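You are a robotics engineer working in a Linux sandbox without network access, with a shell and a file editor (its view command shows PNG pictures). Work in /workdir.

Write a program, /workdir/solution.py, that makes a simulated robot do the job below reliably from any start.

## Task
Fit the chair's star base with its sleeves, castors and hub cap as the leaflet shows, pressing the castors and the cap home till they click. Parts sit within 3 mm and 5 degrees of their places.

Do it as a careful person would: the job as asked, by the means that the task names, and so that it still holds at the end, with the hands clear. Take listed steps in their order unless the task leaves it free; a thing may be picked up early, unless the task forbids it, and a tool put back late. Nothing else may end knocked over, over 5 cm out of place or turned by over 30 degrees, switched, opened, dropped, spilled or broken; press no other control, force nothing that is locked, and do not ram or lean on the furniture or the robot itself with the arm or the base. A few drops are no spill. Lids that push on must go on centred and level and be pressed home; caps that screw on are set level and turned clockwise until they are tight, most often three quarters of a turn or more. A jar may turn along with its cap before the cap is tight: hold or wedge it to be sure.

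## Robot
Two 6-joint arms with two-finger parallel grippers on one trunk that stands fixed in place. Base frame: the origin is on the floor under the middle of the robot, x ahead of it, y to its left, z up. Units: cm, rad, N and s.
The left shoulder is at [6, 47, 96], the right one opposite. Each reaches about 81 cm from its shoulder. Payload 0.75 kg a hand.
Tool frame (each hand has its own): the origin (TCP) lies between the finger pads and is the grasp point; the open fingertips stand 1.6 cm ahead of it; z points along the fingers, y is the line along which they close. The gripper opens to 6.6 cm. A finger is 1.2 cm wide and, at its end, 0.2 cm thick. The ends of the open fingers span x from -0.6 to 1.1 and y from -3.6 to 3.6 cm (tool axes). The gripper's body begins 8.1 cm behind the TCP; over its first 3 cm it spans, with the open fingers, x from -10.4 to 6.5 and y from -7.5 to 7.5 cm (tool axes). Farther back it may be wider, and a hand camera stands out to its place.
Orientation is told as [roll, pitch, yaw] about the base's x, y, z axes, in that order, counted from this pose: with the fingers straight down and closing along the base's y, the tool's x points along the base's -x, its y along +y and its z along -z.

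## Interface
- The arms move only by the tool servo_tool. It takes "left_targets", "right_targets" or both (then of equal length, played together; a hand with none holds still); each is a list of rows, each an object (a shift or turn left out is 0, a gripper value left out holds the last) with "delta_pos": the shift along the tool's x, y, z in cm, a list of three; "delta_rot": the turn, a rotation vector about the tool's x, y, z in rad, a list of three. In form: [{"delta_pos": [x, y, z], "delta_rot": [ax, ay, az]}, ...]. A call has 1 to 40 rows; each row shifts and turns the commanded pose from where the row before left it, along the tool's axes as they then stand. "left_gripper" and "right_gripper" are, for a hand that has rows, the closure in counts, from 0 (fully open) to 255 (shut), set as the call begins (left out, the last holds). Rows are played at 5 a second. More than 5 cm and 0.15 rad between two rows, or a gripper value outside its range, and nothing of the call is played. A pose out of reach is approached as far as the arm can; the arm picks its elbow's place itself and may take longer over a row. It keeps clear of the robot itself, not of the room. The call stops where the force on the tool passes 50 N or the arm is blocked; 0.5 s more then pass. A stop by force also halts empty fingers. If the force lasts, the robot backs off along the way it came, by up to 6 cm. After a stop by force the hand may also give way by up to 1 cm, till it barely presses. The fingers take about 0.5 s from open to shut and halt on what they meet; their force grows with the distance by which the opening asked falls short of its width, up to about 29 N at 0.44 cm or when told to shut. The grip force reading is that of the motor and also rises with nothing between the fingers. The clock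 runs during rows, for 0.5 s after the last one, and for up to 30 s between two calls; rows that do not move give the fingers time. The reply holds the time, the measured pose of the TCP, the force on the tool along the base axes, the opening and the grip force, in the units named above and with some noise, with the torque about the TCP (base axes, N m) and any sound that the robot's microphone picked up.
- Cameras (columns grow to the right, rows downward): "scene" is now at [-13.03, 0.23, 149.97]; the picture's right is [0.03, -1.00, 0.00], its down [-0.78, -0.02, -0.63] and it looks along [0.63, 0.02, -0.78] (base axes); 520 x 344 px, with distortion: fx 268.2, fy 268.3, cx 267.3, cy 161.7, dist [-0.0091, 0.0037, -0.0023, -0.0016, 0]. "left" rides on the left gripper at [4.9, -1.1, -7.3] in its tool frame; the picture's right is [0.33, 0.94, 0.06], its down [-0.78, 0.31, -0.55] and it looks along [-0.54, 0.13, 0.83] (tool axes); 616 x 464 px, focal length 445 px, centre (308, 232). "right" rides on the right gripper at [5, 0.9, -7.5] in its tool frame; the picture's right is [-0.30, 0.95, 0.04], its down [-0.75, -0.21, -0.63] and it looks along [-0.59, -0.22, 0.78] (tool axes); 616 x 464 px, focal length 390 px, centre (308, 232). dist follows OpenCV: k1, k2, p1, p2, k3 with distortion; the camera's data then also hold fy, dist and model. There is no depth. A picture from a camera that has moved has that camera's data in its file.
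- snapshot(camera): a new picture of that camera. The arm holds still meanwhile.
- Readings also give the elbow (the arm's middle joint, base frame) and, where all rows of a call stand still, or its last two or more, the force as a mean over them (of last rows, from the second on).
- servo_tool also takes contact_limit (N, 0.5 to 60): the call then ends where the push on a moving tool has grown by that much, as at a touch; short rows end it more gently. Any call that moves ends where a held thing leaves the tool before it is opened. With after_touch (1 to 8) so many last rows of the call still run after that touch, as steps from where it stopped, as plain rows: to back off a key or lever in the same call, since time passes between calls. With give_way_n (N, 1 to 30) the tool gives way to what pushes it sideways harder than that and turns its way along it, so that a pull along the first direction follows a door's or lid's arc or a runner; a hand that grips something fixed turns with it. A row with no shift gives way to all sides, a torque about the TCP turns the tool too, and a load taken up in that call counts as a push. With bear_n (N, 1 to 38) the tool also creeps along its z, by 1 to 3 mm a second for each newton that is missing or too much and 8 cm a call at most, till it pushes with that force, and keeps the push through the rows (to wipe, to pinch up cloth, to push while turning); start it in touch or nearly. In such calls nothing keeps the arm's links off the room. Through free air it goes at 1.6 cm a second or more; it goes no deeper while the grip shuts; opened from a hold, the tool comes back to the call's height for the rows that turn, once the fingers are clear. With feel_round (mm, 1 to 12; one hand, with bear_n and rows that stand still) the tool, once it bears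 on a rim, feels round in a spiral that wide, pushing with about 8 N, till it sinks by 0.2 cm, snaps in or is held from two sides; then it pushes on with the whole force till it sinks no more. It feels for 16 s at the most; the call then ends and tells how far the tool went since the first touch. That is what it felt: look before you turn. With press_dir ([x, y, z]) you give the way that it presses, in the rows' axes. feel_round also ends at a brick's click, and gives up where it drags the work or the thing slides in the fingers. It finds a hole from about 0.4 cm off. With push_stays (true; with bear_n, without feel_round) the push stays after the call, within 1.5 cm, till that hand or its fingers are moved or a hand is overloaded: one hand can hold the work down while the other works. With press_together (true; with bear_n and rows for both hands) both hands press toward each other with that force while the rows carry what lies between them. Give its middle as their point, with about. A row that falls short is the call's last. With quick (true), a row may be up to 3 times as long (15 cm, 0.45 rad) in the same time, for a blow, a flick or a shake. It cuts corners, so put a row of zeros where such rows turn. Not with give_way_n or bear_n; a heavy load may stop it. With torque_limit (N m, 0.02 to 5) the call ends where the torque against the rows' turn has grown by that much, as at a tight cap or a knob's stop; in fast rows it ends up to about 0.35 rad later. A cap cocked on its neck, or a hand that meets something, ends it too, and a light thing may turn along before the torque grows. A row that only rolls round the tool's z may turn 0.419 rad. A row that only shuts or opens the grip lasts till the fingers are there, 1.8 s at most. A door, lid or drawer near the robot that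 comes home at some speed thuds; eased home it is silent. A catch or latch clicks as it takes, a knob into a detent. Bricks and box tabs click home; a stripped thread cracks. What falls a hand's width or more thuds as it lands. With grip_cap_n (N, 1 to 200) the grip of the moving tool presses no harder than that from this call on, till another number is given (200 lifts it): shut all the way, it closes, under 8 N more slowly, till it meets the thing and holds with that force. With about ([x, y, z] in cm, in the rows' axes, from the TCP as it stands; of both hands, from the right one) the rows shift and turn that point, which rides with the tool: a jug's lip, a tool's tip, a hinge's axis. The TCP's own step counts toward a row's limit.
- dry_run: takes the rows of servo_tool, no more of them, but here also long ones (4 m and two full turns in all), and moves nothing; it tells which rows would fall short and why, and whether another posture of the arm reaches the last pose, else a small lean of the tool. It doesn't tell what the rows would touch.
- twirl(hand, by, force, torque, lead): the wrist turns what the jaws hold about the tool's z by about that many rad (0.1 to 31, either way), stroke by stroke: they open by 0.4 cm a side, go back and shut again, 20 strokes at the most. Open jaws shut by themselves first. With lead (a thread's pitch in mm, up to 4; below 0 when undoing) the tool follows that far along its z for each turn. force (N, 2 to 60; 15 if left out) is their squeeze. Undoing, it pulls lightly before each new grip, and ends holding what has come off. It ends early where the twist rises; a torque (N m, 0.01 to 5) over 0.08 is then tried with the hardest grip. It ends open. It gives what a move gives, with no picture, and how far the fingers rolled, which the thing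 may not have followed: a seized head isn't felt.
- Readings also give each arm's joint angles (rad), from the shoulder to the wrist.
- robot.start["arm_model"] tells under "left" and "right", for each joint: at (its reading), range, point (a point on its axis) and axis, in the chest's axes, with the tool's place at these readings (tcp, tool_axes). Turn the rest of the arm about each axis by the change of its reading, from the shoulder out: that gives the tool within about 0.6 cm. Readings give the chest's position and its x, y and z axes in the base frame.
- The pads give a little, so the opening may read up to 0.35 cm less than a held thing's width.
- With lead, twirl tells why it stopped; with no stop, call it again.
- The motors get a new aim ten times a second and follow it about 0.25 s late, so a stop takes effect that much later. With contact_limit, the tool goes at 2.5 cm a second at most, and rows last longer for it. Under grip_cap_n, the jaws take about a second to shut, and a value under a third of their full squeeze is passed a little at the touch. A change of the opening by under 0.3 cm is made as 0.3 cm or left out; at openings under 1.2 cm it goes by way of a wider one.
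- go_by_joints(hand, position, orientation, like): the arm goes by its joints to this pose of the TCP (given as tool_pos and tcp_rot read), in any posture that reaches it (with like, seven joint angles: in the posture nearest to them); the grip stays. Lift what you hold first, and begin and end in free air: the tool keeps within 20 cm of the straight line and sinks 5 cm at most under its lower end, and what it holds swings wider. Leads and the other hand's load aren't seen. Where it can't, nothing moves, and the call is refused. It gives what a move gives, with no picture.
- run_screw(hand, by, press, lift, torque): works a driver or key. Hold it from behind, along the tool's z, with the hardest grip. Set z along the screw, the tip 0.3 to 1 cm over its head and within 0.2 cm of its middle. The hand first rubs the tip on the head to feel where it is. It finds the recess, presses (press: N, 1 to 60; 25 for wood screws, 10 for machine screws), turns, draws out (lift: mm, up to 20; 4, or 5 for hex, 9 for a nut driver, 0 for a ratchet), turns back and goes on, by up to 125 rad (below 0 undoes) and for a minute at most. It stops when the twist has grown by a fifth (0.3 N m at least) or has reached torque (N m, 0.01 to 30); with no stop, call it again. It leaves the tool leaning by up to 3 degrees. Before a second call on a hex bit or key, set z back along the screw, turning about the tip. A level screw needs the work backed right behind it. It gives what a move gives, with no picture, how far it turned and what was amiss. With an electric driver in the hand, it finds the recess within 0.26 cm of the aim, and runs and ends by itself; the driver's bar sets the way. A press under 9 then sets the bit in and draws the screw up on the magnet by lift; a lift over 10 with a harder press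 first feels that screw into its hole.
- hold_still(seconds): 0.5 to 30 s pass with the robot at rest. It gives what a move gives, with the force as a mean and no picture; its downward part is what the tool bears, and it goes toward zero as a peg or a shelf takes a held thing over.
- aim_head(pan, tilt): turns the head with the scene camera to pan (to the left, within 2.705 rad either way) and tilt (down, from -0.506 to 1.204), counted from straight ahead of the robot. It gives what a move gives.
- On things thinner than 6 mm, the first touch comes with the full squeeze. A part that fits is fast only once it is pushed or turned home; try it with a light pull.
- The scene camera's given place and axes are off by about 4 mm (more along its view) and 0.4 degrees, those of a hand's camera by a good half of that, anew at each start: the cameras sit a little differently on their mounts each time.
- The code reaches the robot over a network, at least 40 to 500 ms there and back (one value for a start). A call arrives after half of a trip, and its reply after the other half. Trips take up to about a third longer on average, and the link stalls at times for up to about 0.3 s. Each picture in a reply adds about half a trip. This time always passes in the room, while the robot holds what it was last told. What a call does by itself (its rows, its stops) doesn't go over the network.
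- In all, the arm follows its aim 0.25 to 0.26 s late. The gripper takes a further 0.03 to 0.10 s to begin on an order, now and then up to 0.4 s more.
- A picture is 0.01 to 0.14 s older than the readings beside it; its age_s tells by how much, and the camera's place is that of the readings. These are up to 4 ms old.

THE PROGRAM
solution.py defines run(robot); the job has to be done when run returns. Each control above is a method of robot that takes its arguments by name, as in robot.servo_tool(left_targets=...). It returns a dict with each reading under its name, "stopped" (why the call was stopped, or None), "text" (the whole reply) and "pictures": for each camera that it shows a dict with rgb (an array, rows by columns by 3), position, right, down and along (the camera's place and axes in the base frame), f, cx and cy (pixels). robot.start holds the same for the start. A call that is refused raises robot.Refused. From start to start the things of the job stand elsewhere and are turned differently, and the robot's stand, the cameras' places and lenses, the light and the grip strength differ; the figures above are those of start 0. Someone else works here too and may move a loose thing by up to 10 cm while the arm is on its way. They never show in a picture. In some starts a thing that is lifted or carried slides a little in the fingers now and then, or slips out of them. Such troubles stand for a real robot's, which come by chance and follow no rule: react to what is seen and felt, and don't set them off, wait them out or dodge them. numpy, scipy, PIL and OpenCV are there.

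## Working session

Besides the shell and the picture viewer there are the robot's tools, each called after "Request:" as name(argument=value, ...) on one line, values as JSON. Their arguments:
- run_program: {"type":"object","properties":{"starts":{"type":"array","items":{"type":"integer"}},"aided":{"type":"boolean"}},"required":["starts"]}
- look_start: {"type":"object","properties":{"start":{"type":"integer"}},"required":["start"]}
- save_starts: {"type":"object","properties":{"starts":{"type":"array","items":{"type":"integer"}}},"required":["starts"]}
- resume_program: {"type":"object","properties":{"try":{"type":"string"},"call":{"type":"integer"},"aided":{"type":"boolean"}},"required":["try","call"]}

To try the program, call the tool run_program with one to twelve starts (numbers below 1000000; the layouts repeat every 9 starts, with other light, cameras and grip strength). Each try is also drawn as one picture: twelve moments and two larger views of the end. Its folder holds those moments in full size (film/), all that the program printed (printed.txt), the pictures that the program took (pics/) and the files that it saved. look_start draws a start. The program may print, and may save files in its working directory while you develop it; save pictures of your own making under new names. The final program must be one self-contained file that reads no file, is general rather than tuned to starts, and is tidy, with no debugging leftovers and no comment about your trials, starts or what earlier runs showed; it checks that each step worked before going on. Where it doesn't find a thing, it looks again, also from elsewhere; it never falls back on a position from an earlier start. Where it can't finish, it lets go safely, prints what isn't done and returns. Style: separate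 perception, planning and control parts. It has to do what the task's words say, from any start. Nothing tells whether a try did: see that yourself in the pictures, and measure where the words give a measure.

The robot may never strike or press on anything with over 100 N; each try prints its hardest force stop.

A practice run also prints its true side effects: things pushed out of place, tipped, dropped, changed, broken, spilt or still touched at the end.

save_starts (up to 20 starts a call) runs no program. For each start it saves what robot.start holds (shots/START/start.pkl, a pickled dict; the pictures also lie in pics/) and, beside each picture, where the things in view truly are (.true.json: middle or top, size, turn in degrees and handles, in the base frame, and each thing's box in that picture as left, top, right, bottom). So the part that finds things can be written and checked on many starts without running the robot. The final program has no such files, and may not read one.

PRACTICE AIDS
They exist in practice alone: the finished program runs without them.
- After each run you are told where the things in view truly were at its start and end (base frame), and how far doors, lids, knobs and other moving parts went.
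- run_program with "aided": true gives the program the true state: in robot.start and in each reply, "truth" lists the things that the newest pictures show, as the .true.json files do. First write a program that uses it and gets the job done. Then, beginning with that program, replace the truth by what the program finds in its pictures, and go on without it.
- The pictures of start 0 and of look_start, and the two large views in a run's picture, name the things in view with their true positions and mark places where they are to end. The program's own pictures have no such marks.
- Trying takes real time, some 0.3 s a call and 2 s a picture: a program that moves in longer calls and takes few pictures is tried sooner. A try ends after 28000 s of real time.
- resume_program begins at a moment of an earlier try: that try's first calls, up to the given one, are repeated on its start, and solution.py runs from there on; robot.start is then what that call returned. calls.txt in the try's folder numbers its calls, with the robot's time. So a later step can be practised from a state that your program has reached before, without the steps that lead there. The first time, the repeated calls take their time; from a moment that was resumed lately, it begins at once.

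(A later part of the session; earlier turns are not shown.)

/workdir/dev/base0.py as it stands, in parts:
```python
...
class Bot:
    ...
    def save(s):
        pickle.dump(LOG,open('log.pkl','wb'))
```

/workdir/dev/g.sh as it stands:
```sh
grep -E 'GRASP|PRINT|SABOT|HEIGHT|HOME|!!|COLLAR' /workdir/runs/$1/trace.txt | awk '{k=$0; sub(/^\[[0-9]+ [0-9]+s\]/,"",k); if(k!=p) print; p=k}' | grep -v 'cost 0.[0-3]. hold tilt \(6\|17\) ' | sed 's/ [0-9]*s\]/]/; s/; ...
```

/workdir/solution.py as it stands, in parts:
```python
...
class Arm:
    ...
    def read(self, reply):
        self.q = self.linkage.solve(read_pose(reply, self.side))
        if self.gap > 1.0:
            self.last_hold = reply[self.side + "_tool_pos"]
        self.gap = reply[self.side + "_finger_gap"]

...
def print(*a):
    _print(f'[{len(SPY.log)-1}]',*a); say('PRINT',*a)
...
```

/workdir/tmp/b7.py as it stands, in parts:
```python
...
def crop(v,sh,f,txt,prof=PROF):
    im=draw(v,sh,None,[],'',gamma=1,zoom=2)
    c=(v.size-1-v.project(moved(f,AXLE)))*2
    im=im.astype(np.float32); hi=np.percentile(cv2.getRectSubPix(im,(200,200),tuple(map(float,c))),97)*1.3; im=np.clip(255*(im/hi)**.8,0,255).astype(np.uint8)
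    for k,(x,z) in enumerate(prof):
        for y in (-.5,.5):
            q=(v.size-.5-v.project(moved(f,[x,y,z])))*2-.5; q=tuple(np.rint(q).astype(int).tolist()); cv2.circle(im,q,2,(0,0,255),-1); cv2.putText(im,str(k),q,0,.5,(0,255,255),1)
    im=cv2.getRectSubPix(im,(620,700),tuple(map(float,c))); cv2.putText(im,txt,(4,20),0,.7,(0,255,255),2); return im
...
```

```bash
cd /workdir && for s in 139 144 145; do echo == $s; bash dev/g.sh 025_start$s; done; for s in $(seq 135 146); do echo -n "$s snaps: "; grep -c -i 'snap\b\|snap ' runs/025_start$s/trace.txt; done; ls runs/025_start144
```

```text
== 139
[54] HEIGHT 1.17 sleeve of leg 5 tip [0.05 0.01]
[59] HOME sleeve of leg 5 [-0.02 -0.02 -0.02] lean 1.1
[94] HEIGHT 1.17 sleeve of leg 1 tip [-0.04 -0.03]
[99] HOME sleeve of leg 1 [0.01 0. 0.01] lean 1.2
[134] HEIGHT 1.18 sleeve of leg 2 tip [ 0.05 -0.08]
[139] HOME sleeve of leg 2 [-0.01 0.01 -0.01] lean 1.1
[174] HEIGHT 1.07 sleeve of leg 3 tip [-0.03 -0.06]
[179] HOME sleeve of leg 3 [-0.01 0. -0.01] lean 1.2
[196] HEIGHT 1.23 sleeve of leg 4 tip [-0.01 -0.15]
[201] HOME sleeve of leg 4 [-0.01 -0.07 -0.02] lean 0.4
[212] !! servo_tool stopped in row 10 (right hand): the held thing left the tool
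[219] COLLAR turned by 43 up [0.58 0.44 0.69]
[219] PRINT castor of leg 5: the part slipped out of the fingers
[219] GRASP castor [ 32.83 -39.87 79.58] up [0.08 0. 1. ] cost 0.23 tilt 20 lean 15 facing -6 width 4.5 seat yaw 33
[224] COLLAR turned by 43 up [0.1 0.1 0.99]
[224] PRINT castor of leg 5: the part is not where it was
[224] GRASP castor [ 33.87 -45.98 78.73] up [0.57 0.44 0.69] cost 0.82 tilt 43 lean -4 facing 38 width 4.5 seat yaw 94
[226] GRASP castor [ 33.85 -45.95 78.84] up [0.58 0.44 0.69] cost 0.77 tilt 40 lean -7 facing 38 width 4.5 seat yaw 94
[241] HEIGHT 1.31 castor of leg 5 tip [ 0.09 -0.12]
[242] !! servo_tool heard: snap
[247] HOME castor of leg 5 [-0.01 -0.03 0.02] lean 0.7
[283] HEIGHT 1.21 castor of leg 4 tip [ 0. -0.05]
[284] !! servo_tool heard: snap
[289] HOME castor of leg 4 [-0.04 0.02 0.02] lean 1.4
[325] HEIGHT 1.08 castor of leg 3 tip [-0.14 -0.2 ]
[326] !! servo_tool heard: snap
[331] HOME castor of leg 3 [0.01 0.05 0.03] lean 1.4
[357] !! servo_tool stopped in row 8 (right hand): the held thing left the tool
[361] COLLAR turned by 180 up [ 0.27 -0.04 -0.96]
[361] PRINT castor of leg 2: the part slipped out of the fingers
[361] GRASP castor [ 42.15 -40.65 79.9 ] up [ 0.27 -0.04 -0.96] cost 2.49 tilt 126 lean -38 facing -4 width 4.5 STOPOVER [ 34.43 -11.08 74.84] up [ 0.96 -0.26 -0.05]
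[378] HEIGHT 1.30 castor of leg 2 tip [-0.03 0. ]
[379] !! servo_tool heard: snap
[384] HOME castor of leg 2 [ 0.04 -0. 0.01] lean 1.4
[384] GRASP castor [ 42.17 -40.65 79.89] up [ 0.27 -0.04 -0.96] cost 2.91 tilt 109 lean -55 facing -4 width 4.5 STOPOVER [ 56.84 -23.19 74.83] up [ 0.26 -0.97 -0.05]
[386] COLLAR turned by 180 up [ 0.1 -0.01 1. ]
[404] HEIGHT 1.24 castor of leg 1 tip [-0.02 -0.08]
[406] !! servo_tool heard: snap
[411] HOME castor of leg 1 [0.02 0.02 0.04] lean 1.1
[412] GRASP cap [53.04 39.21 75. ] up [-0. -0. 1.] cost 0.59 tilt 26 lean 26 facing -59 width 5.6 seat yaw -47
[415] GRASP cap [53.02 39.15 75.05] up [-0. -0. 1.] cost 0.59 tilt 26 lean 26 facing -59 width 5.6 seat yaw -47
[432] HEIGHT 0.18 hub cap tip [-0.03 0. ]
[440] !! servo_tool heard: snap
[444] HOME hub cap [ 0.05 -0.03 0.03] lean 0.1
[448] PRINT All parts are fitted.
== 144
[54] HEIGHT 1.16 sleeve of leg 5 tip [-0.01 -0.04]
[59] HOME sleeve of leg 5 [0.03 0.03 0.02] lean 0.9
[94] HEIGHT 1.14 sleeve of leg 1 tip [ 0.06 -0. ]
[99] HOME sleeve of leg 1 [ 0.02 -0.01 0.01] lean 1.3
[135] HEIGHT 1.06 sleeve of leg 2 tip [-0. -0.04]
[140] HOME sleeve of leg 2 [-0. -0. -0.01] lean 1.1
[175] HEIGHT 1.06 sleeve of leg 3 tip [-0.01 -0.02]
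[180] HOME sleeve of leg 3 [-0.04 0.03 0.01] lean 1.3
[198] HEIGHT 1.07 sleeve of leg 4 tip [-0.03 0.04]
[203] HOME sleeve of leg 4 [-0.03 -0. 0.03] lean 0.9
[204] GRASP castor [ 48.12 -34.4 80.24] up [0.09 0. 1. ] cost 0.10 tilt 20 lean 15 facing 3 width 4.5 seat yaw 33
[206] GRASP castor [ 48.04 -34.48 80.31] up [0.1 0. 1. ] cost 0.11 tilt 20 lean 14 facing 3 width 4.5 seat yaw 33
[223] HEIGHT 1.39 castor of leg 5 tip [-0. -0.02]
[224] !! servo_tool heard: snap
[229] HOME castor of leg 5 [-0.07 -0.04 0.07] lean 1.6
[264] HEIGHT 1.37 castor of leg 4 tip [-0.07 0.03]
[265] !! servo_tool heard: snap
[270] HOME castor of leg 4 [-0.07 0.05 0.09] lean 1.8
[305] HEIGHT 1.28 castor of leg 3 tip [ 0.02 -0.04]
[306] !! servo_tool heard: snap
[311] HOME castor of leg 3 [0.03 0.09 0.11] lean 1.7
[346] HEIGHT 1.33 castor of leg 2 tip [-0.05 0.01]
[347] !! servo_tool heard: snap
[352] HOME castor of leg 2 [ 0.1 -0.01 0.1 ] lean 1.7
[352] GRASP castor [ 63.88 -24.68 80.45] up [ 0.01 -0.08 1. ] cost 1.18 tilt 17 lean 17 facing 10 width 4.9 seat yaw 60
[357] PRINT castor of leg 1: the part is not where it was
[357] GRASP castor [ 67.06 -24.24 80.39] up [0.1 0. 0.99] cost 0.36 tilt 32 lean 26 facing 3 width 4.5 seat yaw 60
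[359] GRASP castor [ 67.13 -24.28 80.35] up [0.1 0. 0.99] cost 0.36 tilt 32 lean 26 facing 3 width 4.5 seat yaw 60
[376] HEIGHT 1.31 castor of leg 1 tip [-0.13 0.01]
[377] !! servo_tool heard: snap
[382] HOME castor of leg 1 [0.1 0.08 0.11] lean 2.0
[383] GRASP cap [39.52 62.02 75.67] up [0. 0. 1.] cost 0.67 tilt 26 lean 26 facing -60 width 5.6 seat yaw -35
[385] GRASP cap [39.66 62.09 75.52] up [ 0. -0. 1.] cost 0.67 tilt 26 lean 26 facing -75 width 5.6 seat yaw -35
[402] HEIGHT 0.19 hub cap tip [-0.04 0. ]
[409] !! servo_tool heard: snap
[413] HOME hub cap [0.02 0. 0.02] lean 0.1
[417] PRINT All parts are fitted.
== 145
[52] HEIGHT 1.10 sleeve of leg 5 tip [ 0.03 -0.05]
[57] HOME sleeve of leg 5 [ 0.01 -0.02 0.02] lean 0.9
[93] HEIGHT 1.27 sleeve of leg 1 tip [ 0.06 -0.05]
[98] HOME sleeve of leg 1 [ 0.05 -0.03 -0.01] lean 1.3
[123] PRINT sleeve of leg 2: the part is not where it was
[140] HEIGHT 1.22 sleeve of leg 2 tip [ 0.07 -0.03]
[145] HOME sleeve of leg 2 [ 0.02 0.01 -0.02] lean 1.1
[180] HEIGHT 1.13 sleeve of leg 3 tip [-0.04 0.03]
[185] HOME sleeve of leg 3 [-0.01 0.05 -0.03] lean 1.1
[202] HEIGHT 1.10 sleeve of leg 4 tip [ 0.05 -0.02]
[207] HOME sleeve of leg 4 [ 0.02 0. -0.07] lean 0.6
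[218] !! servo_tool stopped in row 4 (right hand): the held thing left the tool
[225] COLLAR turned by 148 up [0.76 0.23 0.61]
[225] PRINT castor of leg 5: the part slipped out of the fingers
[244] HEIGHT 1.24 castor of leg 5 tip [-0. -0.11]
[245] !! servo_tool heard: snap
[250] HOME castor of leg 5 [-0.03 -0.06 0.04] lean 1.6
[269] GRASP castor [ 37.03 -45.04 79.06] up [0.76 0.23 0.61] cost 0.08 tilt 20 lean -32 facing 17 width 4.5 seat yaw 34
[271] GRASP castor [ 37.05 -44.99 79.15] up [0.76 0.23 0.6 ] cost 0.08 tilt 20 lean -33 facing 17 width 4.5 seat yaw 34
[286] HEIGHT 1.42 castor of leg 4 tip [-0.06 -0.08]
[287] !! servo_tool heard: snap
[292] HOME castor of leg 4 [-0.04 -0.01 0.02] lean 1.4
[331] HEIGHT 1.17 castor of leg 3 tip [ 0.01 -0.03]
[332] !! servo_tool heard: snap
[337] HOME castor of leg 3 [-0.01 0.05 0.01] lean 1.5
[372] HEIGHT 1.40 castor of leg 2 tip [-0.04 -0.07]
[373] !! servo_tool heard: snap
[378] HOME castor of leg 2 [0.04 0.03 0.02] lean 1.5
[395] HEIGHT 1.51 castor of leg 1 tip [-0.01 -0.06]
[396] !! servo_tool heard: snap
[401] HOME castor of leg 1 [0.03 0.04 0.02] lean 1.6
[402] GRASP cap [38.2 51.55 74.89] up [0. 0. 1.] cost 0.65 tilt 26 lean 26 facing -104 width 5.6 seat yaw -45
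[404] GRASP cap [38.27 51.48 74.91] up [-0. 0. 1.] cost 0.65 tilt 26 lean 26 facing 135 width 5.6 seat yaw -45
[407] GRASP cap [38.28 51.49 74.91] up [-0. 0.01 1. ] cost 0.65 tilt 26 lean 25 facing 121 width 5.6 seat yaw -45
[423] HEIGHT 0.21 hub cap tip [-0.03 0.01]
[430] !! servo_tool heard: snap
[434] HOME hub cap [ 0.06 -0.04 -0.02] lean 1.2
[438] PRINT All parts are fitted.
135 snaps: 6
136 snaps: 6
137 snaps: 6
138 snaps: 6
139 snaps: 6
140 snaps: 6
141 snaps: 6
142 snaps: 6
143 snaps: 6
144 snaps: 6
145 snaps: 6
146 snaps: 6
calls.txt
ck_117.pkl
ck_125.pkl
ck_140.pkl
ck_158.pkl
ck_166.pkl
ck_180.pkl
ck_188.pkl
ck_204.pkl
ck_212.pkl
ck_229.pkl
ck_247.pkl
ck_255.pkl
ck_270.pkl
ck_288.pkl
ck_296.pkl
ck_311.pkl
ck_329.pkl
ck_337.pkl
ck_352.pkl
ck_365.pkl
ck_37.pkl
ck_383.pkl
ck_391.pkl
ck_45.pkl
ck_59.pkl
ck_77.pkl
ck_85.pkl
ck_99.pkl
film
film.png
log.pkl
moves.npy
pics
printed.txt
solution.py
trace.txt
```

View /workdir/start0/pics/000_scene.png

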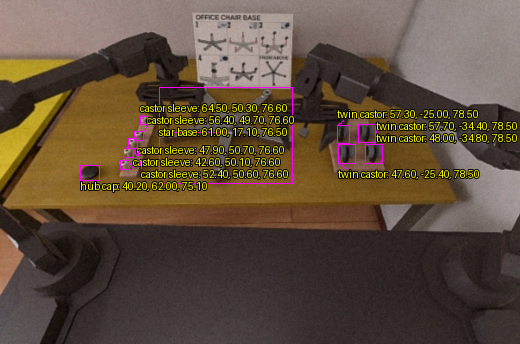

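```bash
cd /workdir && cat src/[1-8]*.py > solution.py && python3 - <<'E'
import ast,re,collections
s=open('solution.py').read()
t=ast.parse(s)
names=collections.Counter(re.findall(r'[A-Za-z_]\w*',s))
defs=[n.name for n in ast.walk(t) if isinstance(n,(ast.FunctionDef,ast.ClassDef))]
for n in ast.walk(t):
    if isinstance(n,ast.Name) and isinstance(n.ctx,ast.Store): defs.append(n.id)
    if isinstance(n,ast.Attribute) and isinstance(n.ctx,ast.Store): defs.append(n.attr)
    if isinstance(n,ast.alias): defs.append(n.asname or n.name)
print('used once:',sorted({d for d in defs if names[d]<2}))
# unused locals / arguments
for f in ast.walk(t):
    if isinstance(f,ast.FunctionDef):
        st={n.id for n in ast.walk(f) if isinstance(n,ast.Name) and isinstance(n.ctx,ast.Store)}|{a.arg for a in f.args.args}
        ld={n.id for n in ast.walk(f) if isinstance(n,ast.Name) and isinstance(n.ctx,ast.Load)}
        u=st-ld-{'_','self'}
        if u: print(f.name,u)
print(len(s.splitlines()), max(map(len,s.splitlines())))
E
grep -n -i -E 'truth|open\(|pickle|debug|trace\b|trial[^s]|TODO|start [0-9]|print\(' solution.py; grep -n -B3 '^# ====' solution.py | head -80
```

```text
used once: ['__getitem__', 'run']
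1739 120
490:    points = np.vstack([np.zeros((0, 3))] + [trace[0] for trace in traced])
491:    normals = np.vstack([np.zeros((0, 2))] + [trace[1] for trace in traced])
492:    tones = np.array([piece.tone for piece, trace in zip(pieces, traced) for _ in trace[0]], int)
512:    """How well an outline meets the picture's edges, for many trial places (camera frame) of its points."""
1561:                print(f"{seat.name}: {setback}; trying again")
1738:            print(f"Stopped: {trouble}.")
1739:    print("Not done: " + ", ".join(fitter.undone) if fitter.undone else "All parts are fitted.")
22-    """A step did not work."""
23-
24-
25:# ======================================================================================
26-# Geometry
27:# ======================================================================================
--
172-        return np.insert(q * self.signs, 2, 0.0).tolist()
173-
174-
175:# ======================================================================================
176-# The shapes of the parts, at their nominal size
177:# ======================================================================================
--
378-    return [Piece((finger + [0, gap / 2, 0]) * [1, side, 1], DARK) for side in (1, -1)]
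379-
380-
381:# ======================================================================================
382-# Perception: matching shapes to the edges in a picture
383:# ======================================================================================
--
598-    return list(places.values())
599-
600-
601:# ======================================================================================
602-# Perception: what is known of the robot's errors and the things' poses
603:# ======================================================================================
--
865-                for thing in self.things if thing is not ignored and thing.carrier not in SIDES]
866-
867-
868:# ======================================================================================
869-# Planning
870:# ======================================================================================
--
1145-        return self.leg_hold(leg, min(np.arange(0.1, 0.8, 0.05), key=strain))
1146-
1147-
1148:# ======================================================================================
1149-# Control: moving the soft arms to true poses
1150:# ======================================================================================
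--
1330-            arm.aim, arm.aim_known = aim, True
1331-
1332-
1333:# ======================================================================================
1334-# The job: looking round
1335:# ======================================================================================
--
1445-                self.world.discover(holder, view, centre, 5, False)
1446-
1447-
1448:# ======================================================================================
1449-# The job: fitting the parts
1450:# ======================================================================================
```

```bash
cd /workdir && sed -i 's/for many trial places (camera frame)/for many possible places (camera frame)/; s/\btrials\b/places/g' src/30_vision.py && grep -n 'places' src/30_vision.py | head && cat src/[1-8]*.py > solution.py && python3 -c "import solution" && awk '{ if (length($0)>120) print NR }' solution.py; md5sum solution.py; df -h /workdir | tail -1
```

```text
131:def likeness(view, outline, places, blur):
132:    """How well an outline meets the picture's edges, for many possible places (camera frame) of its points."""
134:    rows, columns = view.cells(view.project(places))
153:        places = outline.points @ Rotation.from_rotvec(-draws[:, 3:]).as_matrix() + draws[:, None, :3]
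154:        best = draws[np.argsort(0.002 * oddness - likeness(view, outline, moved(frame, places), blur))[:12]]
211:    places = {}
214:        place = next((place for place in places if apart(middle, place) < 1.5 * kind.radius), middle)
215:        poses = places.setdefault(place, [])
218:    return list(places.values())
8db4d425804a744b3290c484f02b53c3  solution.py
/dev/vda        252G   18G   64G  22% /
```

Request:
run_program(starts=[147,148,149,150,151,152,153,154,155,156,157,158], aided=false)

```text
start 147: the program ran to its end; ended at 867 s after 425 calls; force stops 0; side effects: none; picture: runs/026_start147/film.png
truly, at the start (base frame, cm): star base middle [53.2, 1.2, 76.0], turned -97.0 degrees; castor sleeve middle [42.4, 36.7, 76.1], turned -86.0 degrees; castor sleeve middle [47.1, 33.4, 76.1], turned -102.0 degrees; castor sleeve middle [51.2, 33.2, 76.1], turned -81.0 degrees; castor sleeve middle [57.8, 32.9, 76.1], turned -92.0 degrees; castor sleeve middle [62.2, 35.4, 76.1], turned -102.0 degrees; twin castor middle [37.0, -38.5, 77.9], turned -5.0 degrees; twin castor middle [36.2, -47.5, 77.9], turned -5.0 degrees; twin castor middle [46.3, -39.4, 77.9], turned -5.0 degrees; twin castor middle [45.5, -48.4, 77.9], turned -5.0 degrees; twin castor middle [55.7, -40.3, 77.9], turned -5.0 degrees; hub cap middle [51.6, 40.7, 74.6], turned 96.0 degrees
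truly, at the end (base frame, cm): star base middle [49.3, 0.8, 76.0], turned -92.0 degrees; castor sleeve middle [43.9, -20.9, 76.9], turned 34.0 degrees; castor sleeve middle [69.7, -13.3, 76.9], turned 106.0 degrees; twin castor middle [69.1, 13.7, 80.2], turned 178.0 degrees; twin castor middle [44.4, 21.5, 80.2], turned -116.0 degrees; twin castor middle [45.0, -20.2, 80.2], turned 34.0 degrees; twin castor middle [69.4, -11.9, 80.2], turned 105.0 degrees; twin castor middle [29.2, 2.6, 80.2], turned 64.0 degrees; hub cap middle [51.5, 0.7, 78.7], turned 126.0 degrees
All parts are fitted.

start 148: the program ran to its end; ended at 822 s after 433 calls; force stops 0; side effects: none; picture: runs/026_start148/film.png
truly, at the start (base frame, cm): star base middle [51.3, -3.2, 76.1], turned -85.0 degrees; castor sleeve middle [34.9, 35.9, 76.3], turned -103.0 degrees; castor sleeve middle [39.6, 35.8, 76.3], turned -104.0 degrees; castor sleeve middle [45.1, 35.3, 76.3], turned -106.0 degrees; castor sleeve middle [53.0, 33.7, 76.3], turned -89.0 degrees; castor sleeve middle [58.5, 32.6, 76.3], turned -92.0 degrees; twin castor middle [32.3, -39.9, 78.1], turned -5.0 degrees; twin castor middle [31.6, -49.1, 78.1], turned -5.0 degrees; twin castor middle [41.8, -40.7, 78.1], turned -5.0 degrees; twin castor middle [41.1, -49.9, 78.1], turned -5.0 degrees; twin castor middle [51.4, -41.6, 78.1], turned -5.0 degrees; hub cap middle [52.5, 39.3, 74.7], turned 68.0 degrees
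truly, at the end (base frame, cm): star base middle [47.2, -0.3, 76.1], turned -90.0 degrees; castor sleeve middle [68.3, -14.3, 77.0], turned 108.0 degrees; castor sleeve middle [68.5, 13.2, 77.0], turned 71.0 degrees; twin castor middle [67.0, 13.3, 80.4], turned 178.0 degrees; twin castor middle [41.8, 20.6, 80.4], turned -114.0 degrees; twin castor middle [43.2, -21.7, 80.4], turned 34.0 degrees; twin castor middle [67.8, -12.9, 80.4], turned 107.0 degrees; twin castor middle [26.6, 1.2, 80.4], turned 67.0 degrees; hub cap middle [49.4, -0.3, 78.9], turned 80.0 degrees
All parts are fitted.

start 149: the program ran to its end; ended at 770 s after 409 calls; force stops 0; side effects: none; picture: runs/026_start149/film.png
truly, at the start (base frame, cm): star base middle [49.3, -4.1, 76.2], turned -96.0 degrees; castor sleeve middle [33.0, 33.6, 76.4], turned -101.0 degrees; castor sleeve middle [40.2, 33.1, 76.4], turned -85.0 degrees; castor sleeve middle [45.8, 37.0, 76.4], turned -86.0 degrees; castor sleeve middle [52.8, 34.6, 76.4], turned -74.0 degrees; castor sleeve middle [58.1, 33.3, 76.4], turned -81.0 degrees; twin castor middle [34.4, -38.9, 78.3], turned -2.0 degrees; twin castor middle [34.0, -48.4, 78.3], turned -2.0 degrees; twin castor middle [44.3, -39.3, 78.3], turned -2.0 degrees; twin castor middle [43.9, -48.9, 78.3], turned -2.0 degrees; twin castor middle [54.2, -39.7, 78.3], turned -2.0 degrees; hub cap middle [58.1, 47.2, 74.8], turned 110.0 degrees
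truly, at the end (base frame, cm): star base middle [45.4, -0.6, 76.2], turned -91.0 degrees; castor sleeve middle [23.4, -0.1, 77.2], turned -39.0 degrees; castor sleeve middle [39.7, -23.6, 77.2], turned 35.0 degrees; castor sleeve middle [67.1, -15.3, 77.2], turned 115.0 degrees; twin castor middle [66.2, 13.3, 80.7], turned 179.0 degrees; twin castor middle [40.1, 21.3, 80.7], turned -114.0 degrees; twin castor middle [40.9, -22.7, 80.7], turned 34.0 degrees; twin castor middle [66.7, -13.9, 80.7], turned 107.0 degrees; twin castor middle [24.7, 0.6, 80.7], turned 29.0 degrees; hub cap middle [47.7, -0.6, 79.2], turned 60.0 degrees
All parts are fitted.

start 150: the program ran to its end; ended at 975 s after 440 calls; force stops 0; side effects: none; picture: runs/026_start150/film.png
truly, at the start (base frame, cm): star base middle [53.4, -1.7, 76.2], turned -89.0 degrees; castor sleeve middle [35.0, 32.2, 76.4], turned -104.0 degrees; castor sleeve middle [41.5, 34.2, 76.4], turned -83.0 degrees; castor sleeve middle [45.7, 36.5, 76.4], turned -70.0 degrees; castor sleeve middle [51.9, 36.3, 76.4], turned -82.0 degrees; castor sleeve middle [57.0, 37.1, 76.4], turned -75.0 degrees; twin castor middle [43.7, -39.7, 78.4], turned 5.0 degrees; twin castor middle [44.6, -49.4, 78.4], turned 5.0 degrees; twin castor middle [53.8, -38.9, 78.4], turned 5.0 degrees; twin castor middle [54.6, -48.5, 78.4], turned 5.0 degrees; twin castor middle [63.8, -38.0, 78.4], turned 5.0 degrees; hub cap middle [53.5, 45.3, 74.7], turned 55.0 degrees
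truly, at the end (base frame, cm): star base middle [49.5, 0.8, 76.2], turned -92.0 degrees; castor sleeve middle [71.5, -14.4, 77.2], turned 105.0 degrees; twin castor middle [44.0, 23.2, 80.8], turned -120.0 degrees; twin castor middle [70.7, 14.8, 80.8], turned 176.0 degrees; twin castor middle [71.1, -12.9, 80.8], turned 106.0 degrees; twin castor middle [44.8, -21.8, 80.8], turned 34.0 degrees; twin castor middle [27.7, 2.8, 80.8], turned 66.0 degrees; hub cap middle [51.8, 0.7, 79.2], turned 10.0 degrees
All parts are fitted.

start 151: the program ran to its end; ended at 830 s after 423 calls; force stops 0; side effects: none; picture: runs/026_start151/film.png
truly, at the start (base frame, cm): star base middle [59.3, 11.0, 76.1], turned -91.0 degrees; castor sleeve middle [44.6, 43.8, 76.3], turned -110.0 degrees; castor sleeve middle [49.7, 44.3, 76.3], turned -89.0 degrees; castor sleeve middle [56.0, 44.0, 76.3], turned -88.0 degrees; castor sleeve middle [64.2, 44.7, 76.3], turned -91.0 degrees; castor sleeve middle [69.0, 45.0, 76.3], turned -113.0 degrees; twin castor middle [45.1, -29.0, 78.2], turned -3.0 degrees; twin castor middle [44.6, -38.4, 78.2], turned -3.0 degrees; twin castor middle [54.8, -29.6, 78.2], turned -3.0 degrees; twin castor middle [54.3, -38.9, 78.2], turned -3.0 degrees; twin castor middle [64.6, -30.1, 78.2], turned -3.0 degrees; hub cap middle [68.3, 52.0, 74.7], turned 136.0 degrees
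truly, at the end (base frame, cm): star base middle [55.3, 6.9, 76.1], turned -81.0 degrees; castor sleeve middle [79.0, -3.6, 77.1], turned 102.0 degrees; twin castor middle [73.0, 24.3, 80.5], turned 177.0 degrees; twin castor middle [46.0, 27.2, 80.5], turned -115.0 degrees; twin castor middle [55.2, -15.6, 80.5], turned 31.0 degrees; twin castor middle [78.6, -2.1, 80.5], turned 103.0 degrees; twin castor middle [34.7, 4.8, 80.5], turned 60.0 degrees; hub cap middle [57.6, 7.3, 79.0], turned 98.0 degrees
All parts are fitted.

start 152: the program ran to its end; ended at 925 s after 427 calls; force stops 0; side effects: none; picture: runs/026_start152/film.png
truly, at the start (base frame, cm): star base middle [53.4, 12.5, 75.9], turned -92.0 degrees; castor sleeve middle [33.6, 47.1, 76.0], turned -84.0 degrees; castor sleeve middle [40.4, 46.5, 76.0], turned -87.0 degrees; castor sleeve middle [45.5, 46.6, 76.0], turned -100.0 degrees; castor sleeve middle [49.5, 46.4, 76.0], turned -91.0 degrees; castor sleeve middle [55.9, 46.8, 76.0], turned -82.0 degrees; twin castor middle [35.7, -29.0, 77.9], turned -1.0 degrees; twin castor middle [35.5, -38.5, 77.9], turned -1.0 degrees; twin castor middle [45.5, -29.2, 77.9], turned -1.0 degrees; twin castor middle [45.4, -38.7, 77.9], turned -1.0 degrees; twin castor middle [55.4, -29.4, 77.9], turned -1.0 degrees; hub cap middle [47.1, 58.3, 74.4], turned 100.0 degrees
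truly, at the end (base frame, cm): star base middle [49.7, 7.6, 75.9], turned -77.0 degrees; castor sleeve middle [74.2, -1.5, 76.8], turned 78.0 degrees; twin castor middle [66.4, 26.3, 80.3], turned 179.0 degrees; twin castor middle [38.8, 27.5, 80.3], turned -118.0 degrees; twin castor middle [51.0, -15.2, 80.3], turned 35.0 degrees; twin castor middle [73.8, 0.0, 80.3], turned 107.0 degrees; twin castor middle [28.9, 4.0, 80.3], turned 66.0 degrees; hub cap middle [51.9, 8.1, 78.8], turned 41.0 degrees
All parts are fitted.

start 153: the program ran to its end; ended at 913 s after 410 calls; force stops 0; side effects: none; picture: runs/026_start153/film.png
truly, at the start (base frame, cm): star base middle [61.0, 17.1, 76.5], turned -92.0 degrees; castor sleeve middle [42.6, 50.1, 76.6], turned -95.0 degrees; castor sleeve middle [47.9, 50.7, 76.6], turned -87.0 degrees; castor sleeve middle [52.4, 50.6, 76.6], turned -90.0 degrees; castor sleeve middle [56.4, 49.7, 76.6], turned -101.0 degrees; castor sleeve middle [64.5, 50.3, 76.6], turned -84.0 degrees; twin castor middle [47.6, -25.4, 78.5], turned 2.0 degrees; twin castor middle [48.0, -34.8, 78.5], turned 2.0 degrees; twin castor middle [57.3, -25.0, 78.5], turned 2.0 degrees; twin castor middle [57.7, -34.4, 78.5], turned 2.0 degrees; twin castor middle [67.1, -24.7, 78.5], turned 2.0 degrees; hub cap middle [40.2, 62.0, 75.1], turned 100.0 degrees
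truly, at the end (base frame, cm): star base middle [57.2, 8.6, 76.5], turned -80.0 degrees; castor sleeve middle [81.0, -1.4, 77.4], turned 82.0 degrees; twin castor middle [74.5, 26.3, 80.9], turned 178.0 degrees; twin castor middle [47.5, 28.7, 80.9], turned -115.0 degrees; twin castor middle [57.5, -13.9, 80.9], turned 33.0 degrees; twin castor middle [80.6, 0.1, 80.9], turned 106.0 degrees; twin castor middle [36.7, 6.0, 80.9], turned 61.0 degrees; hub cap middle [59.5, 9.0, 79.4], turned 141.0 degrees
All parts are fitted.

start 154: the program ran to its end; ended at 906 s after 444 calls; force stops 0; side effects: none; picture: runs/026_start154/film.png
truly, at the start (base frame, cm): star base middle [53.3, 0.7, 76.1], turned -89.0 degrees; castor sleeve middle [30.2, 37.1, 76.3], turned -73.0 degrees; castor sleeve middle [38.7, 36.6, 76.3], turned -106.0 degrees; castor sleeve middle [42.5, 36.0, 76.3], turned -102.0 degrees; castor sleeve middle [46.5, 36.5, 76.3], turned -82.0 degrees; castor sleeve middle [53.0, 35.9, 76.3], turned -72.0 degrees; twin castor middle [35.0, -36.2, 78.2], turned 0.0 degrees; twin castor middle [35.1, -45.9, 78.2], turned 0.0 degrees; twin castor middle [45.0, -36.2, 78.2], turned 0.0 degrees; twin castor middle [45.1, -45.8, 78.2], turned 0.0 degrees; twin castor middle [55.1, -36.1, 78.2], turned 0.0 degrees; hub cap middle [38.4, 51.4, 74.6], turned 106.0 degrees
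truly, at the end (base frame, cm): star base middle [48.7, 1.3, 76.1], turned -90.0 degrees; castor sleeve middle [43.5, -22.1, 77.1], turned 34.0 degrees; castor sleeve middle [71.0, -13.1, 77.1], turned 107.0 degrees; twin castor middle [69.4, 15.9, 80.6], turned 178.0 degrees; twin castor middle [42.7, 23.3, 80.6], turned -115.0 degrees; twin castor middle [44.7, -21.2, 80.6], turned 34.0 degrees; twin castor middle [70.5, -11.6, 80.6], turned 106.0 degrees; twin castor middle [27.0, 2.7, 80.6], turned 67.0 degrees; hub cap middle [51.0, 1.3, 79.1], turned -57.0 degrees
All parts are fitted.

start 155: the program ran to its end; ended at 919 s after 424 calls; force stops 0; side effects: none; picture: runs/026_start155/film.png
truly, at the start (base frame, cm): star base middle [52.1, 8.3, 77.4], turned -86.0 degrees; castor sleeve middle [29.1, 41.6, 77.5], turned -74.0 degrees; castor sleeve middle [36.2, 39.6, 77.5], turned -81.0 degrees; castor sleeve middle [42.3, 40.0, 77.5], turned -69.0 degrees; castor sleeve middle [45.7, 41.9, 77.5], turned -94.0 degrees; castor sleeve middle [52.8, 45.0, 77.5], turned -78.0 degrees; twin castor middle [41.6, -32.7, 79.4], turned 6.0 degrees; twin castor middle [42.5, -41.9, 79.4], turned 6.0 degrees; twin castor middle [51.2, -31.7, 79.4], turned 6.0 degrees; twin castor middle [52.2, -40.9, 79.4], turned 6.0 degrees; twin castor middle [60.8, -30.7, 79.4], turned 6.0 degrees; hub cap middle [29.8, 49.5, 75.9], turned 99.0 degrees
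truly, at the end (base frame, cm): star base middle [49.2, 6.6, 77.4], turned -76.0 degrees; castor sleeve middle [73.4, -1.8, 78.3], turned 86.0 degrees; twin castor middle [65.1, 25.3, 81.7], turned 179.0 degrees; twin castor middle [38.3, 25.8, 81.7], turned -112.0 degrees; twin castor middle [50.9, -15.7, 81.7], turned 35.0 degrees; twin castor middle [72.9, -0.3, 81.7], turned 106.0 degrees; twin castor middle [29.0, 2.7, 81.7], turned 65.0 degrees; hub cap middle [51.4, 7.1, 80.2], turned 90.0 degrees
All parts are fitted.

start 156: the program ran to its end; ended at 896 s after 418 calls; force stops 0; side effects: none; picture: runs/026_start156/film.png
truly, at the start (base frame, cm): star base middle [53.2, 1.2, 76.0], turned -97.0 degrees; castor sleeve middle [42.4, 36.7, 76.1], turned -86.0 degrees; castor sleeve middle [47.1, 33.3, 76.1], turned -102.0 degrees; castor sleeve middle [51.2, 33.2, 76.1], turned -81.0 degrees; castor sleeve middle [57.8, 32.9, 76.1], turned -92.0 degrees; castor sleeve middle [62.2, 35.3, 76.1], turned -102.0 degrees; twin castor middle [37.0, -38.5, 77.9], turned -5.0 degrees; twin castor middle [36.1, -47.5, 77.9], turned -5.0 degrees; twin castor middle [46.3, -39.4, 77.9], turned -5.0 degrees; twin castor middle [45.5, -48.4, 77.9], turned -5.0 degrees; twin castor middle [55.7, -40.3, 77.9], turned -5.0 degrees; hub cap middle [51.6, 40.7, 74.6], turned 96.0 degrees
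truly, at the end (base frame, cm): star base middle [49.3, 0.5, 76.0], turned -91.0 degrees; castor sleeve middle [44.1, -21.3, 76.9], turned 48.0 degrees; castor sleeve middle [69.8, -13.3, 76.9], turned 107.0 degrees; twin castor middle [68.9, 13.7, 80.2], turned 177.0 degrees; twin castor middle [44.1, 21.1, 80.2], turned -113.0 degrees; twin castor middle [45.2, -20.5, 80.2], turned 35.0 degrees; twin castor middle [69.5, -12.0, 80.2], turned 106.0 degrees; twin castor middle [29.1, 2.1, 80.2], turned 64.0 degrees; hub cap middle [51.5, 0.4, 78.7], turned 126.0 degrees
All parts are fitted.

start 157: the program ran to its end; ended at 843 s after 423 calls; force stops 0; side effects: none; picture: runs/026_start157/film.png
truly, at the start (base frame, cm): star base middle [51.3, -3.2, 76.1], turned -85.0 degrees; castor sleeve middle [34.9, 35.9, 76.3], turned -103.0 degrees; castor sleeve middle [39.6, 35.8, 76.3], turned -104.0 degrees; castor sleeve middle [45.1, 35.3, 76.3], turned -106.0 degrees; castor sleeve middle [58.5, 32.6, 76.3], turned -92.0 degrees; twin castor middle [32.3, -39.9, 78.1], turned -5.0 degrees; twin castor middle [31.6, -49.1, 78.1], turned -5.0 degrees; twin castor middle [41.8, -40.7, 78.1], turned -5.0 degrees; twin castor middle [41.1, -49.9, 78.1], turned -5.0 degrees; twin castor middle [51.4, -41.6, 78.1], turned -5.0 degrees; hub cap middle [52.5, 39.3, 74.7], turned 68.0 degrees
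truly, at the end (base frame, cm): star base middle [46.8, 0.6, 76.1], turned -90.0 degrees; castor sleeve middle [68.0, -13.1, 77.0], turned 108.0 degrees; twin castor middle [66.4, 14.5, 80.4], turned 180.0 degrees; twin castor middle [41.2, 21.5, 80.4], turned -109.0 degrees; twin castor middle [43.0, -20.8, 80.4], turned 37.0 degrees; twin castor middle [67.6, -11.6, 80.4], turned 106.0 degrees; twin castor middle [26.2, 1.9, 80.4], turned 67.0 degrees; hub cap middle [49.0, 0.7, 78.9], turned 83.0 degrees
All parts are fitted.

start 158: the program ran to its end; ended at 869 s after 443 calls; force stops 0; side effects: none; picture: runs/026_start158/film.png
truly, at the start (base frame, cm): star base middle [49.3, -4.1, 76.2], turned -96.0 degrees; castor sleeve middle [33.0, 33.6, 76.4], turned -101.0 degrees; castor sleeve middle [40.2, 33.1, 76.4], turned -85.0 degrees; castor sleeve middle [45.8, 37.0, 76.4], turned -86.0 degrees; castor sleeve middle [52.8, 34.6, 76.4], turned -74.0 degrees; castor sleeve middle [58.1, 33.3, 76.4], turned -81.0 degrees; twin castor middle [34.4, -38.9, 78.3], turned -2.0 degrees; twin castor middle [34.0, -48.4, 78.3], turned -2.0 degrees; twin castor middle [44.3, -39.3, 78.3], turned -2.0 degrees; twin castor middle [43.9, -48.9, 78.3], turned -2.0 degrees; twin castor middle [54.2, -39.7, 78.3], turned -2.0 degrees; hub cap middle [58.1, 47.2, 74.8], turned 110.0 degrees
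truly, at the end (base frame, cm): star base middle [45.1, -1.1, 76.2], turned -91.0 degrees; castor sleeve middle [23.0, -0.6, 77.2], turned -37.0 degrees; castor sleeve middle [39.3, -24.1, 77.2], turned -92.0 degrees; castor sleeve middle [66.7, -15.9, 77.2], turned 115.0 degrees; twin castor middle [65.9, 12.7, 80.7], turned 178.0 degrees; twin castor middle [39.8, 20.8, 80.7], turned -116.0 degrees; twin castor middle [40.6, -23.3, 80.7], turned 34.0 degrees; twin castor middle [66.3, -14.5, 80.7], turned 106.0 degrees; twin castor middle [24.4, 0.1, 80.7], turned 27.0 degrees; hub cap middle [47.4, -1.2, 79.2], turned 63.0 degrees
sleeve of leg 2: the part is not where it was; trying again
All parts are fitted.
```

View /workdir/runs/026_start158/film.png

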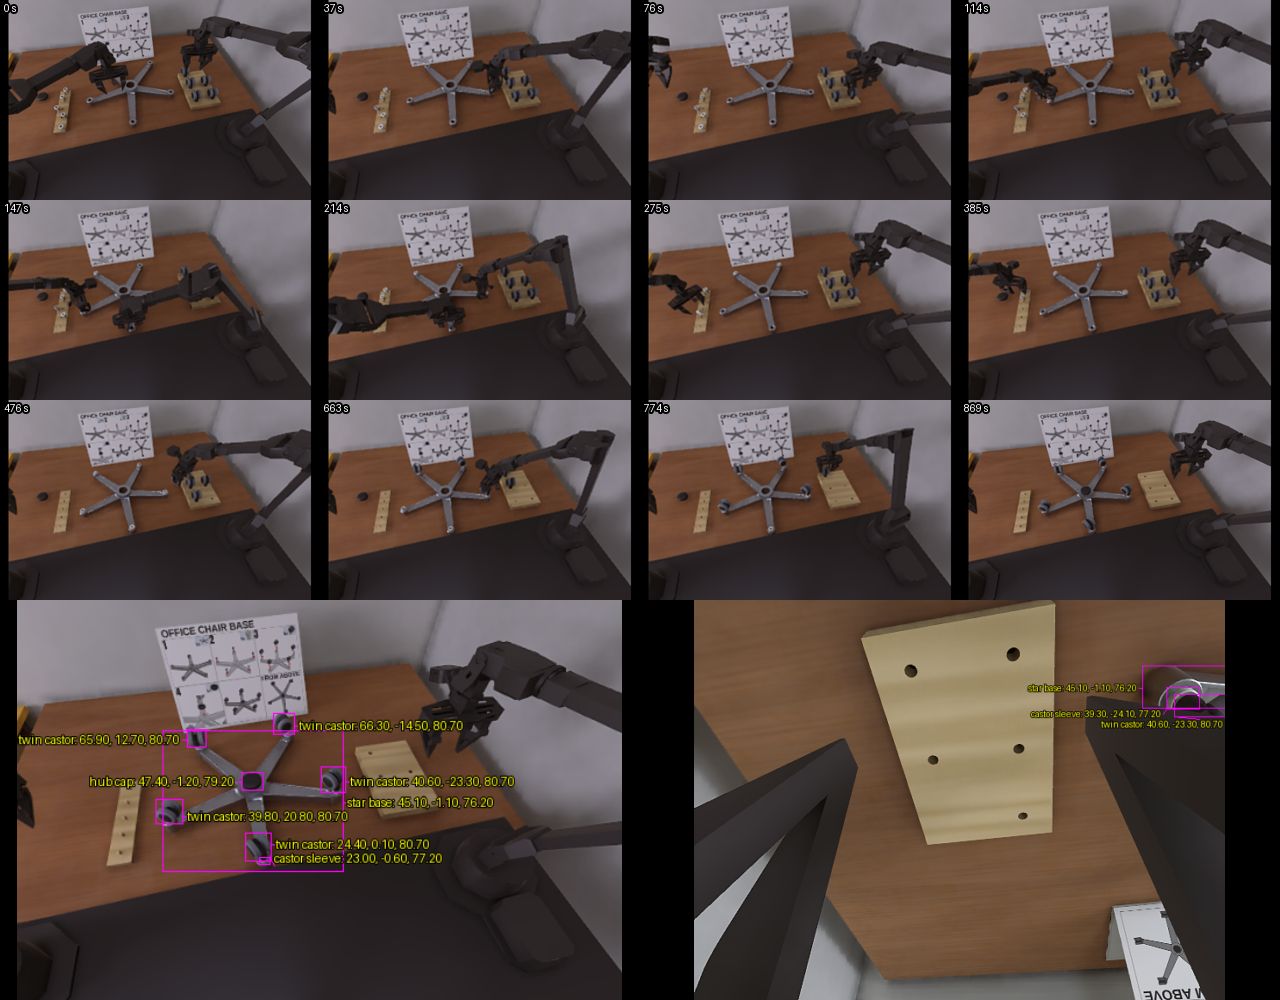

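```bash
cd /workdir && md5sum solution.py runs/026_start158/solution.py && ls runs/026_start158 runs/026_start158/film && ls runs/026_start158/pics | tail -5 && tail -25 runs/026_start158/calls.txt | cut -c1-200; for s in $(seq 147 158); do echo -n "$s: "; grep -c -i -E 'snap\b' runs/026_start$s/calls.txt | tr '\n' ' '; grep -i -E 'stopp|left the|thud' runs/026_start$s/calls.txt | cut -c1-140; cat runs/026_start$s/printed.txt; done
```

```text
8db4d425804a744b3290c484f02b53c3  solution.py
8db4d425804a744b3290c484f02b53c3  runs/026_start158/solution.py
runs/026_start158:
calls.txt
film
film.png
pics
printed.txt
solution.py

runs/026_start158/film:
00_0s.png
01_37s.png
02_76s.png
03_114s.png
04_147s.png
05_214s.png
06_275s.png
07_385s.png
08_476s.png
09_663s.png
10_774s.png
11_869s.png
477_left.png
482_left.json
482_left.png
488_left.json
488_left.png
419 825.7 s servo_tool
420 825.8 s snapshot
421 831.8 s servo_tool
422 831.9 s snapshot
423 833.5 s servo_tool
424 835.1 s servo_tool
425 835.2 s snapshot
426 837.3 s servo_tool
427 839.1 s servo_tool
428 839.2 s snapshot
429 840.6 s servo_tool
430 842.0 s servo_tool
431 844.2 s servo_tool
432 846.0 s servo_tool
433 846.1 s snapshot
434 850.0 s servo_tool
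435 852.0 s servo_tool
436 853.8 s servo_tool
437 856.0 s servo_tool
438 858.0 s servo_tool
439 858.1 s snapshot
440 860.5 s servo_tool
441 862.5 s servo_tool
442 866.9 s servo_tool
443 868.5 s servo_tool
147: 0 All parts are fitted.
148: 0 All parts are fitted.
149: 0 All parts are fitted.
150: 0 All parts are fitted.
151: 0 All parts are fitted.
152: 0 All parts are fitted.
153: 0 All parts are fitted.
154: 0 All parts are fitted.
155: 0 All parts are fitted.
156: 0 All parts are fitted.
157: 0 All parts are fitted.
158: 0 sleeve of leg 2: the part is not where it was; trying again
All parts are fitted.
```

```bash
cd /workdir && cat > tmp/ends.py <<'E'
import numpy as np, glob
from PIL import Image, ImageDraw
# true end states as reported by run 026: base (x,y,z,turn), five castors (x,y,z,turn), cap (x,y,z)
R={147:((49.3,.8,76.0,-92),[(69.1,13.7,80.2,178),(44.4,21.5,80.2,-116),(45.0,-20.2,80.2,34),(69.4,-11.9,80.2,105),(29.2,2.6,80.2,64)],(51.5,.7,78.7)),
148:((47.2,-.3,76.1,-90),[(67.0,13.3,80.4,178),(41.8,20.6,80.4,-114),(43.2,-21.7,80.4,34),(67.8,-12.9,80.4,107),(26.6,1.2,80.4,67)],(49.4,-.3,78.9)),
149:((45.4,-.6,76.2,-91),[(66.2,13.3,80.7,179),(40.1,21.3,80.7,-114),(40.9,-22.7,80.7,34),(66.7,-13.9,80.7,107),(24.7,.6,80.7,29)],(47.7,-.6,79.2)),
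150:((49.5,.8,76.2,-92),[(44.0,23.2,80.8,-120),(70.7,14.8,80.8,176),(71.1,-12.9,80.8,106),(44.8,-21.8,80.8,34),(27.7,2.8,80.8,66)],(51.8,.7,79.2)),
151:((55.3,6.9,76.1,-81),[(73.0,24.3,80.5,177),(46.0,27.2,80.5,-115),(55.2,-15.6,80.5,31),(78.6,-2.1,80.5,103),(34.7,4.8,80.5,60)],(57.6,7.3,79.0)),
152:((49.7,7.6,75.9,-77),[(66.4,26.3,80.3,179),(38.8,27.5,80.3,-118),(51.0,-15.2,80.3,35),(73.8,0,80.3,107),(28.9,4.0,80.3,66)],(51.9,8.1,78.8)),
153:((57.2,8.6,76.5,-80),[(74.5,26.3,80.9,178),(47.5,28.7,80.9,-115),(57.5,-13.9,80.9,33),(80.6,.1,80.9,106),(36.7,6.0,80.9,61)],(59.5,9.0,79.4)),
154:((48.7,1.3,76.1,-90),[(69.4,15.9,80.6,178),(42.7,23.3,80.6,-115),(44.7,-21.2,80.6,34),(70.5,-11.6,80.6,106),(27.0,2.7,80.6,67)],(51.0,1.3,79.1)),
155:((49.2,6.6,77.4,-76),[(65.1,25.3,81.7,179),(38.3,25.8,81.7,-112),(50.9,-15.7,81.7,35),(72.9,-.3,81.7,106),(29.0,2.7,81.7,65)],(51.4,7.1,80.2)),
156:((49.3,.5,76.0,-91),[(68.9,13.7,80.2,177),(44.1,21.1,80.2,-113),(45.2,-20.5,80.2,35),(69.5,-12.0,80.2,106),(29.1,2.1,80.2,64)],(51.5,.4,78.7)),
157:((46.8,.6,76.1,-90),[(66.4,14.5,80.4,180),(41.2,21.5,80.4,-109),(43.0,-20.8,80.4,37),(67.6,-11.6,80.4,106),(26.2,1.9,80.4,67)],(49.0,.7,78.9)),
158:((45.1,-1.1,76.2,-91),[(65.9,12.7,80.7,178),(39.8,20.8,80.7,-116),(40.6,-23.3,80.7,34),(66.3,-14.5,80.7,106),(24.4,.1,80.7,27)],(47.4,-1.2,79.2))}
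for s,(b,cs,cap) in R.items():
    cs=np.array(cs); size=1.0
    for _ in range(3):
        hub=b[0]+1j*b[1]+2.29*size*np.exp(1j*np.radians(b[3]+90))
        stem=cs[:,0]+1j*cs[:,1]-1.47*size*np.exp(1j*np.radians(cs[:,3]))-hub
        k=np.rint((np.angle(stem)-np.radians(b[3]-90))/(2*np.pi/5))
        u=stem*np.exp(-2j*np.pi*k/5); size=abs(u.mean())/24
    print(s,'size %.3f'%size,'castor off axis max %.1f mm'%(10*abs(u-u.mean()).max()),'height/size',np.round((cs[:,2]-b[2])/size,2),
          'cap off %.1f mm, height/size %.2f'%(10*abs(cap[0]+1j*cap[1]-hub),(cap[2]-b[2])/size))
ims=[Image.open(sorted(glob.glob(f'runs/026_start{s}/film/*.png'))[-1]).convert('RGB') for s in R]
w,h=ims[0].size; M=Image.new('RGB',(3*w,4*int(h*.8)))
for i,(s,im) in enumerate(zip(R,ims)):
    ImageDraw.Draw(im).text((4,4),str(s),fill='yellow'); M.paste(im.crop((0,0,w,int(h*.8))),(i%3*w,i//3*int(h*.8)))
M.save('tmp/ends026.png'); print(M.size)
E
python3 tmp/ends.py; grep -n snapshot runs/026_start158/calls.txt | wc -l; ls runs/026_start158/pics/*.png | wc -l; awk '$2>225 && $2<300' runs/026_start158/calls.txt
```

```text
147 size 0.958 castor off axis max 0.9 mm height/size [4.39 4.39 4.39 4.39 4.39] cap off 0.2 mm, height/size 2.82
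148 size 0.974 castor off axis max 0.8 mm height/size [4.42 4.42 4.42 4.42 4.42] cap off 0.3 mm, height/size 2.88
149 size 1.013 castor off axis max 0.9 mm height/size [4.44 4.44 4.44 4.44 4.44] cap off 0.5 mm, height/size 2.96
150 size 1.032 castor off axis max 0.9 mm height/size [4.46 4.46 4.46 4.46 4.46] cap off 0.7 mm, height/size 2.91
151 size 0.996 castor off axis max 0.9 mm height/size [4.42 4.42 4.42 4.42 4.42] cap off 0.6 mm, height/size 2.91
152 size 1.009 castor off axis max 1.0 mm height/size [4.36 4.36 4.36 4.36 4.36] cap off 0.6 mm, height/size 2.87
153 size 0.995 castor off axis max 0.5 mm height/size [4.42 4.42 4.42 4.42 4.42] cap off 0.6 mm, height/size 2.91
154 size 1.024 castor off axis max 0.8 mm height/size [4.39 4.39 4.39 4.39 4.39] cap off 0.5 mm, height/size 2.93
155 size 0.986 castor off axis max 0.9 mm height/size [4.36 4.36 4.36 4.36 4.36] cap off 0.5 mm, height/size 2.84
156 size 0.958 castor off axis max 0.9 mm height/size [4.38 4.38 4.38 4.38 4.38] cap off 0.6 mm, height/size 2.82
157 size 0.974 castor off axis max 0.9 mm height/size [4.41 4.41 4.41 4.41 4.41] cap off 1.0 mm, height/size 2.87
158 size 1.013 castor off axis max 0.5 mm height/size [4.44 4.44 4.44 4.44 4.44] cap off 0.6 mm, height/size 2.96
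(1920, 1280)
135
138
110 225.6 s servo_tool
111 227.4 s servo_tool
112 227.5 s snapshot
113 230.0 s servo_tool
114 230.1 s snapshot
115 234.7 s servo_tool
116 239.2 s servo_tool
117 239.2 s snapshot
118 242.6 s servo_tool
119 242.7 s snapshot
120 244.9 s servo_tool
121 247.7 s servo_tool
122 247.8 s snapshot
123 261.5 s servo_tool
124 261.6 s snapshot
125 275.2 s servo_tool
126 275.4 s snapshot
127 277.7 s servo_tool
128 277.8 s snapshot
129 279.6 s servo_tool
130 281.8 s servo_tool
131 283.8 s servo_tool
132 289.0 s servo_tool
133 289.1 s snapshot
134 293.1 s servo_tool
135 294.5 s servo_tool
136 296.7 s servo_tool
```

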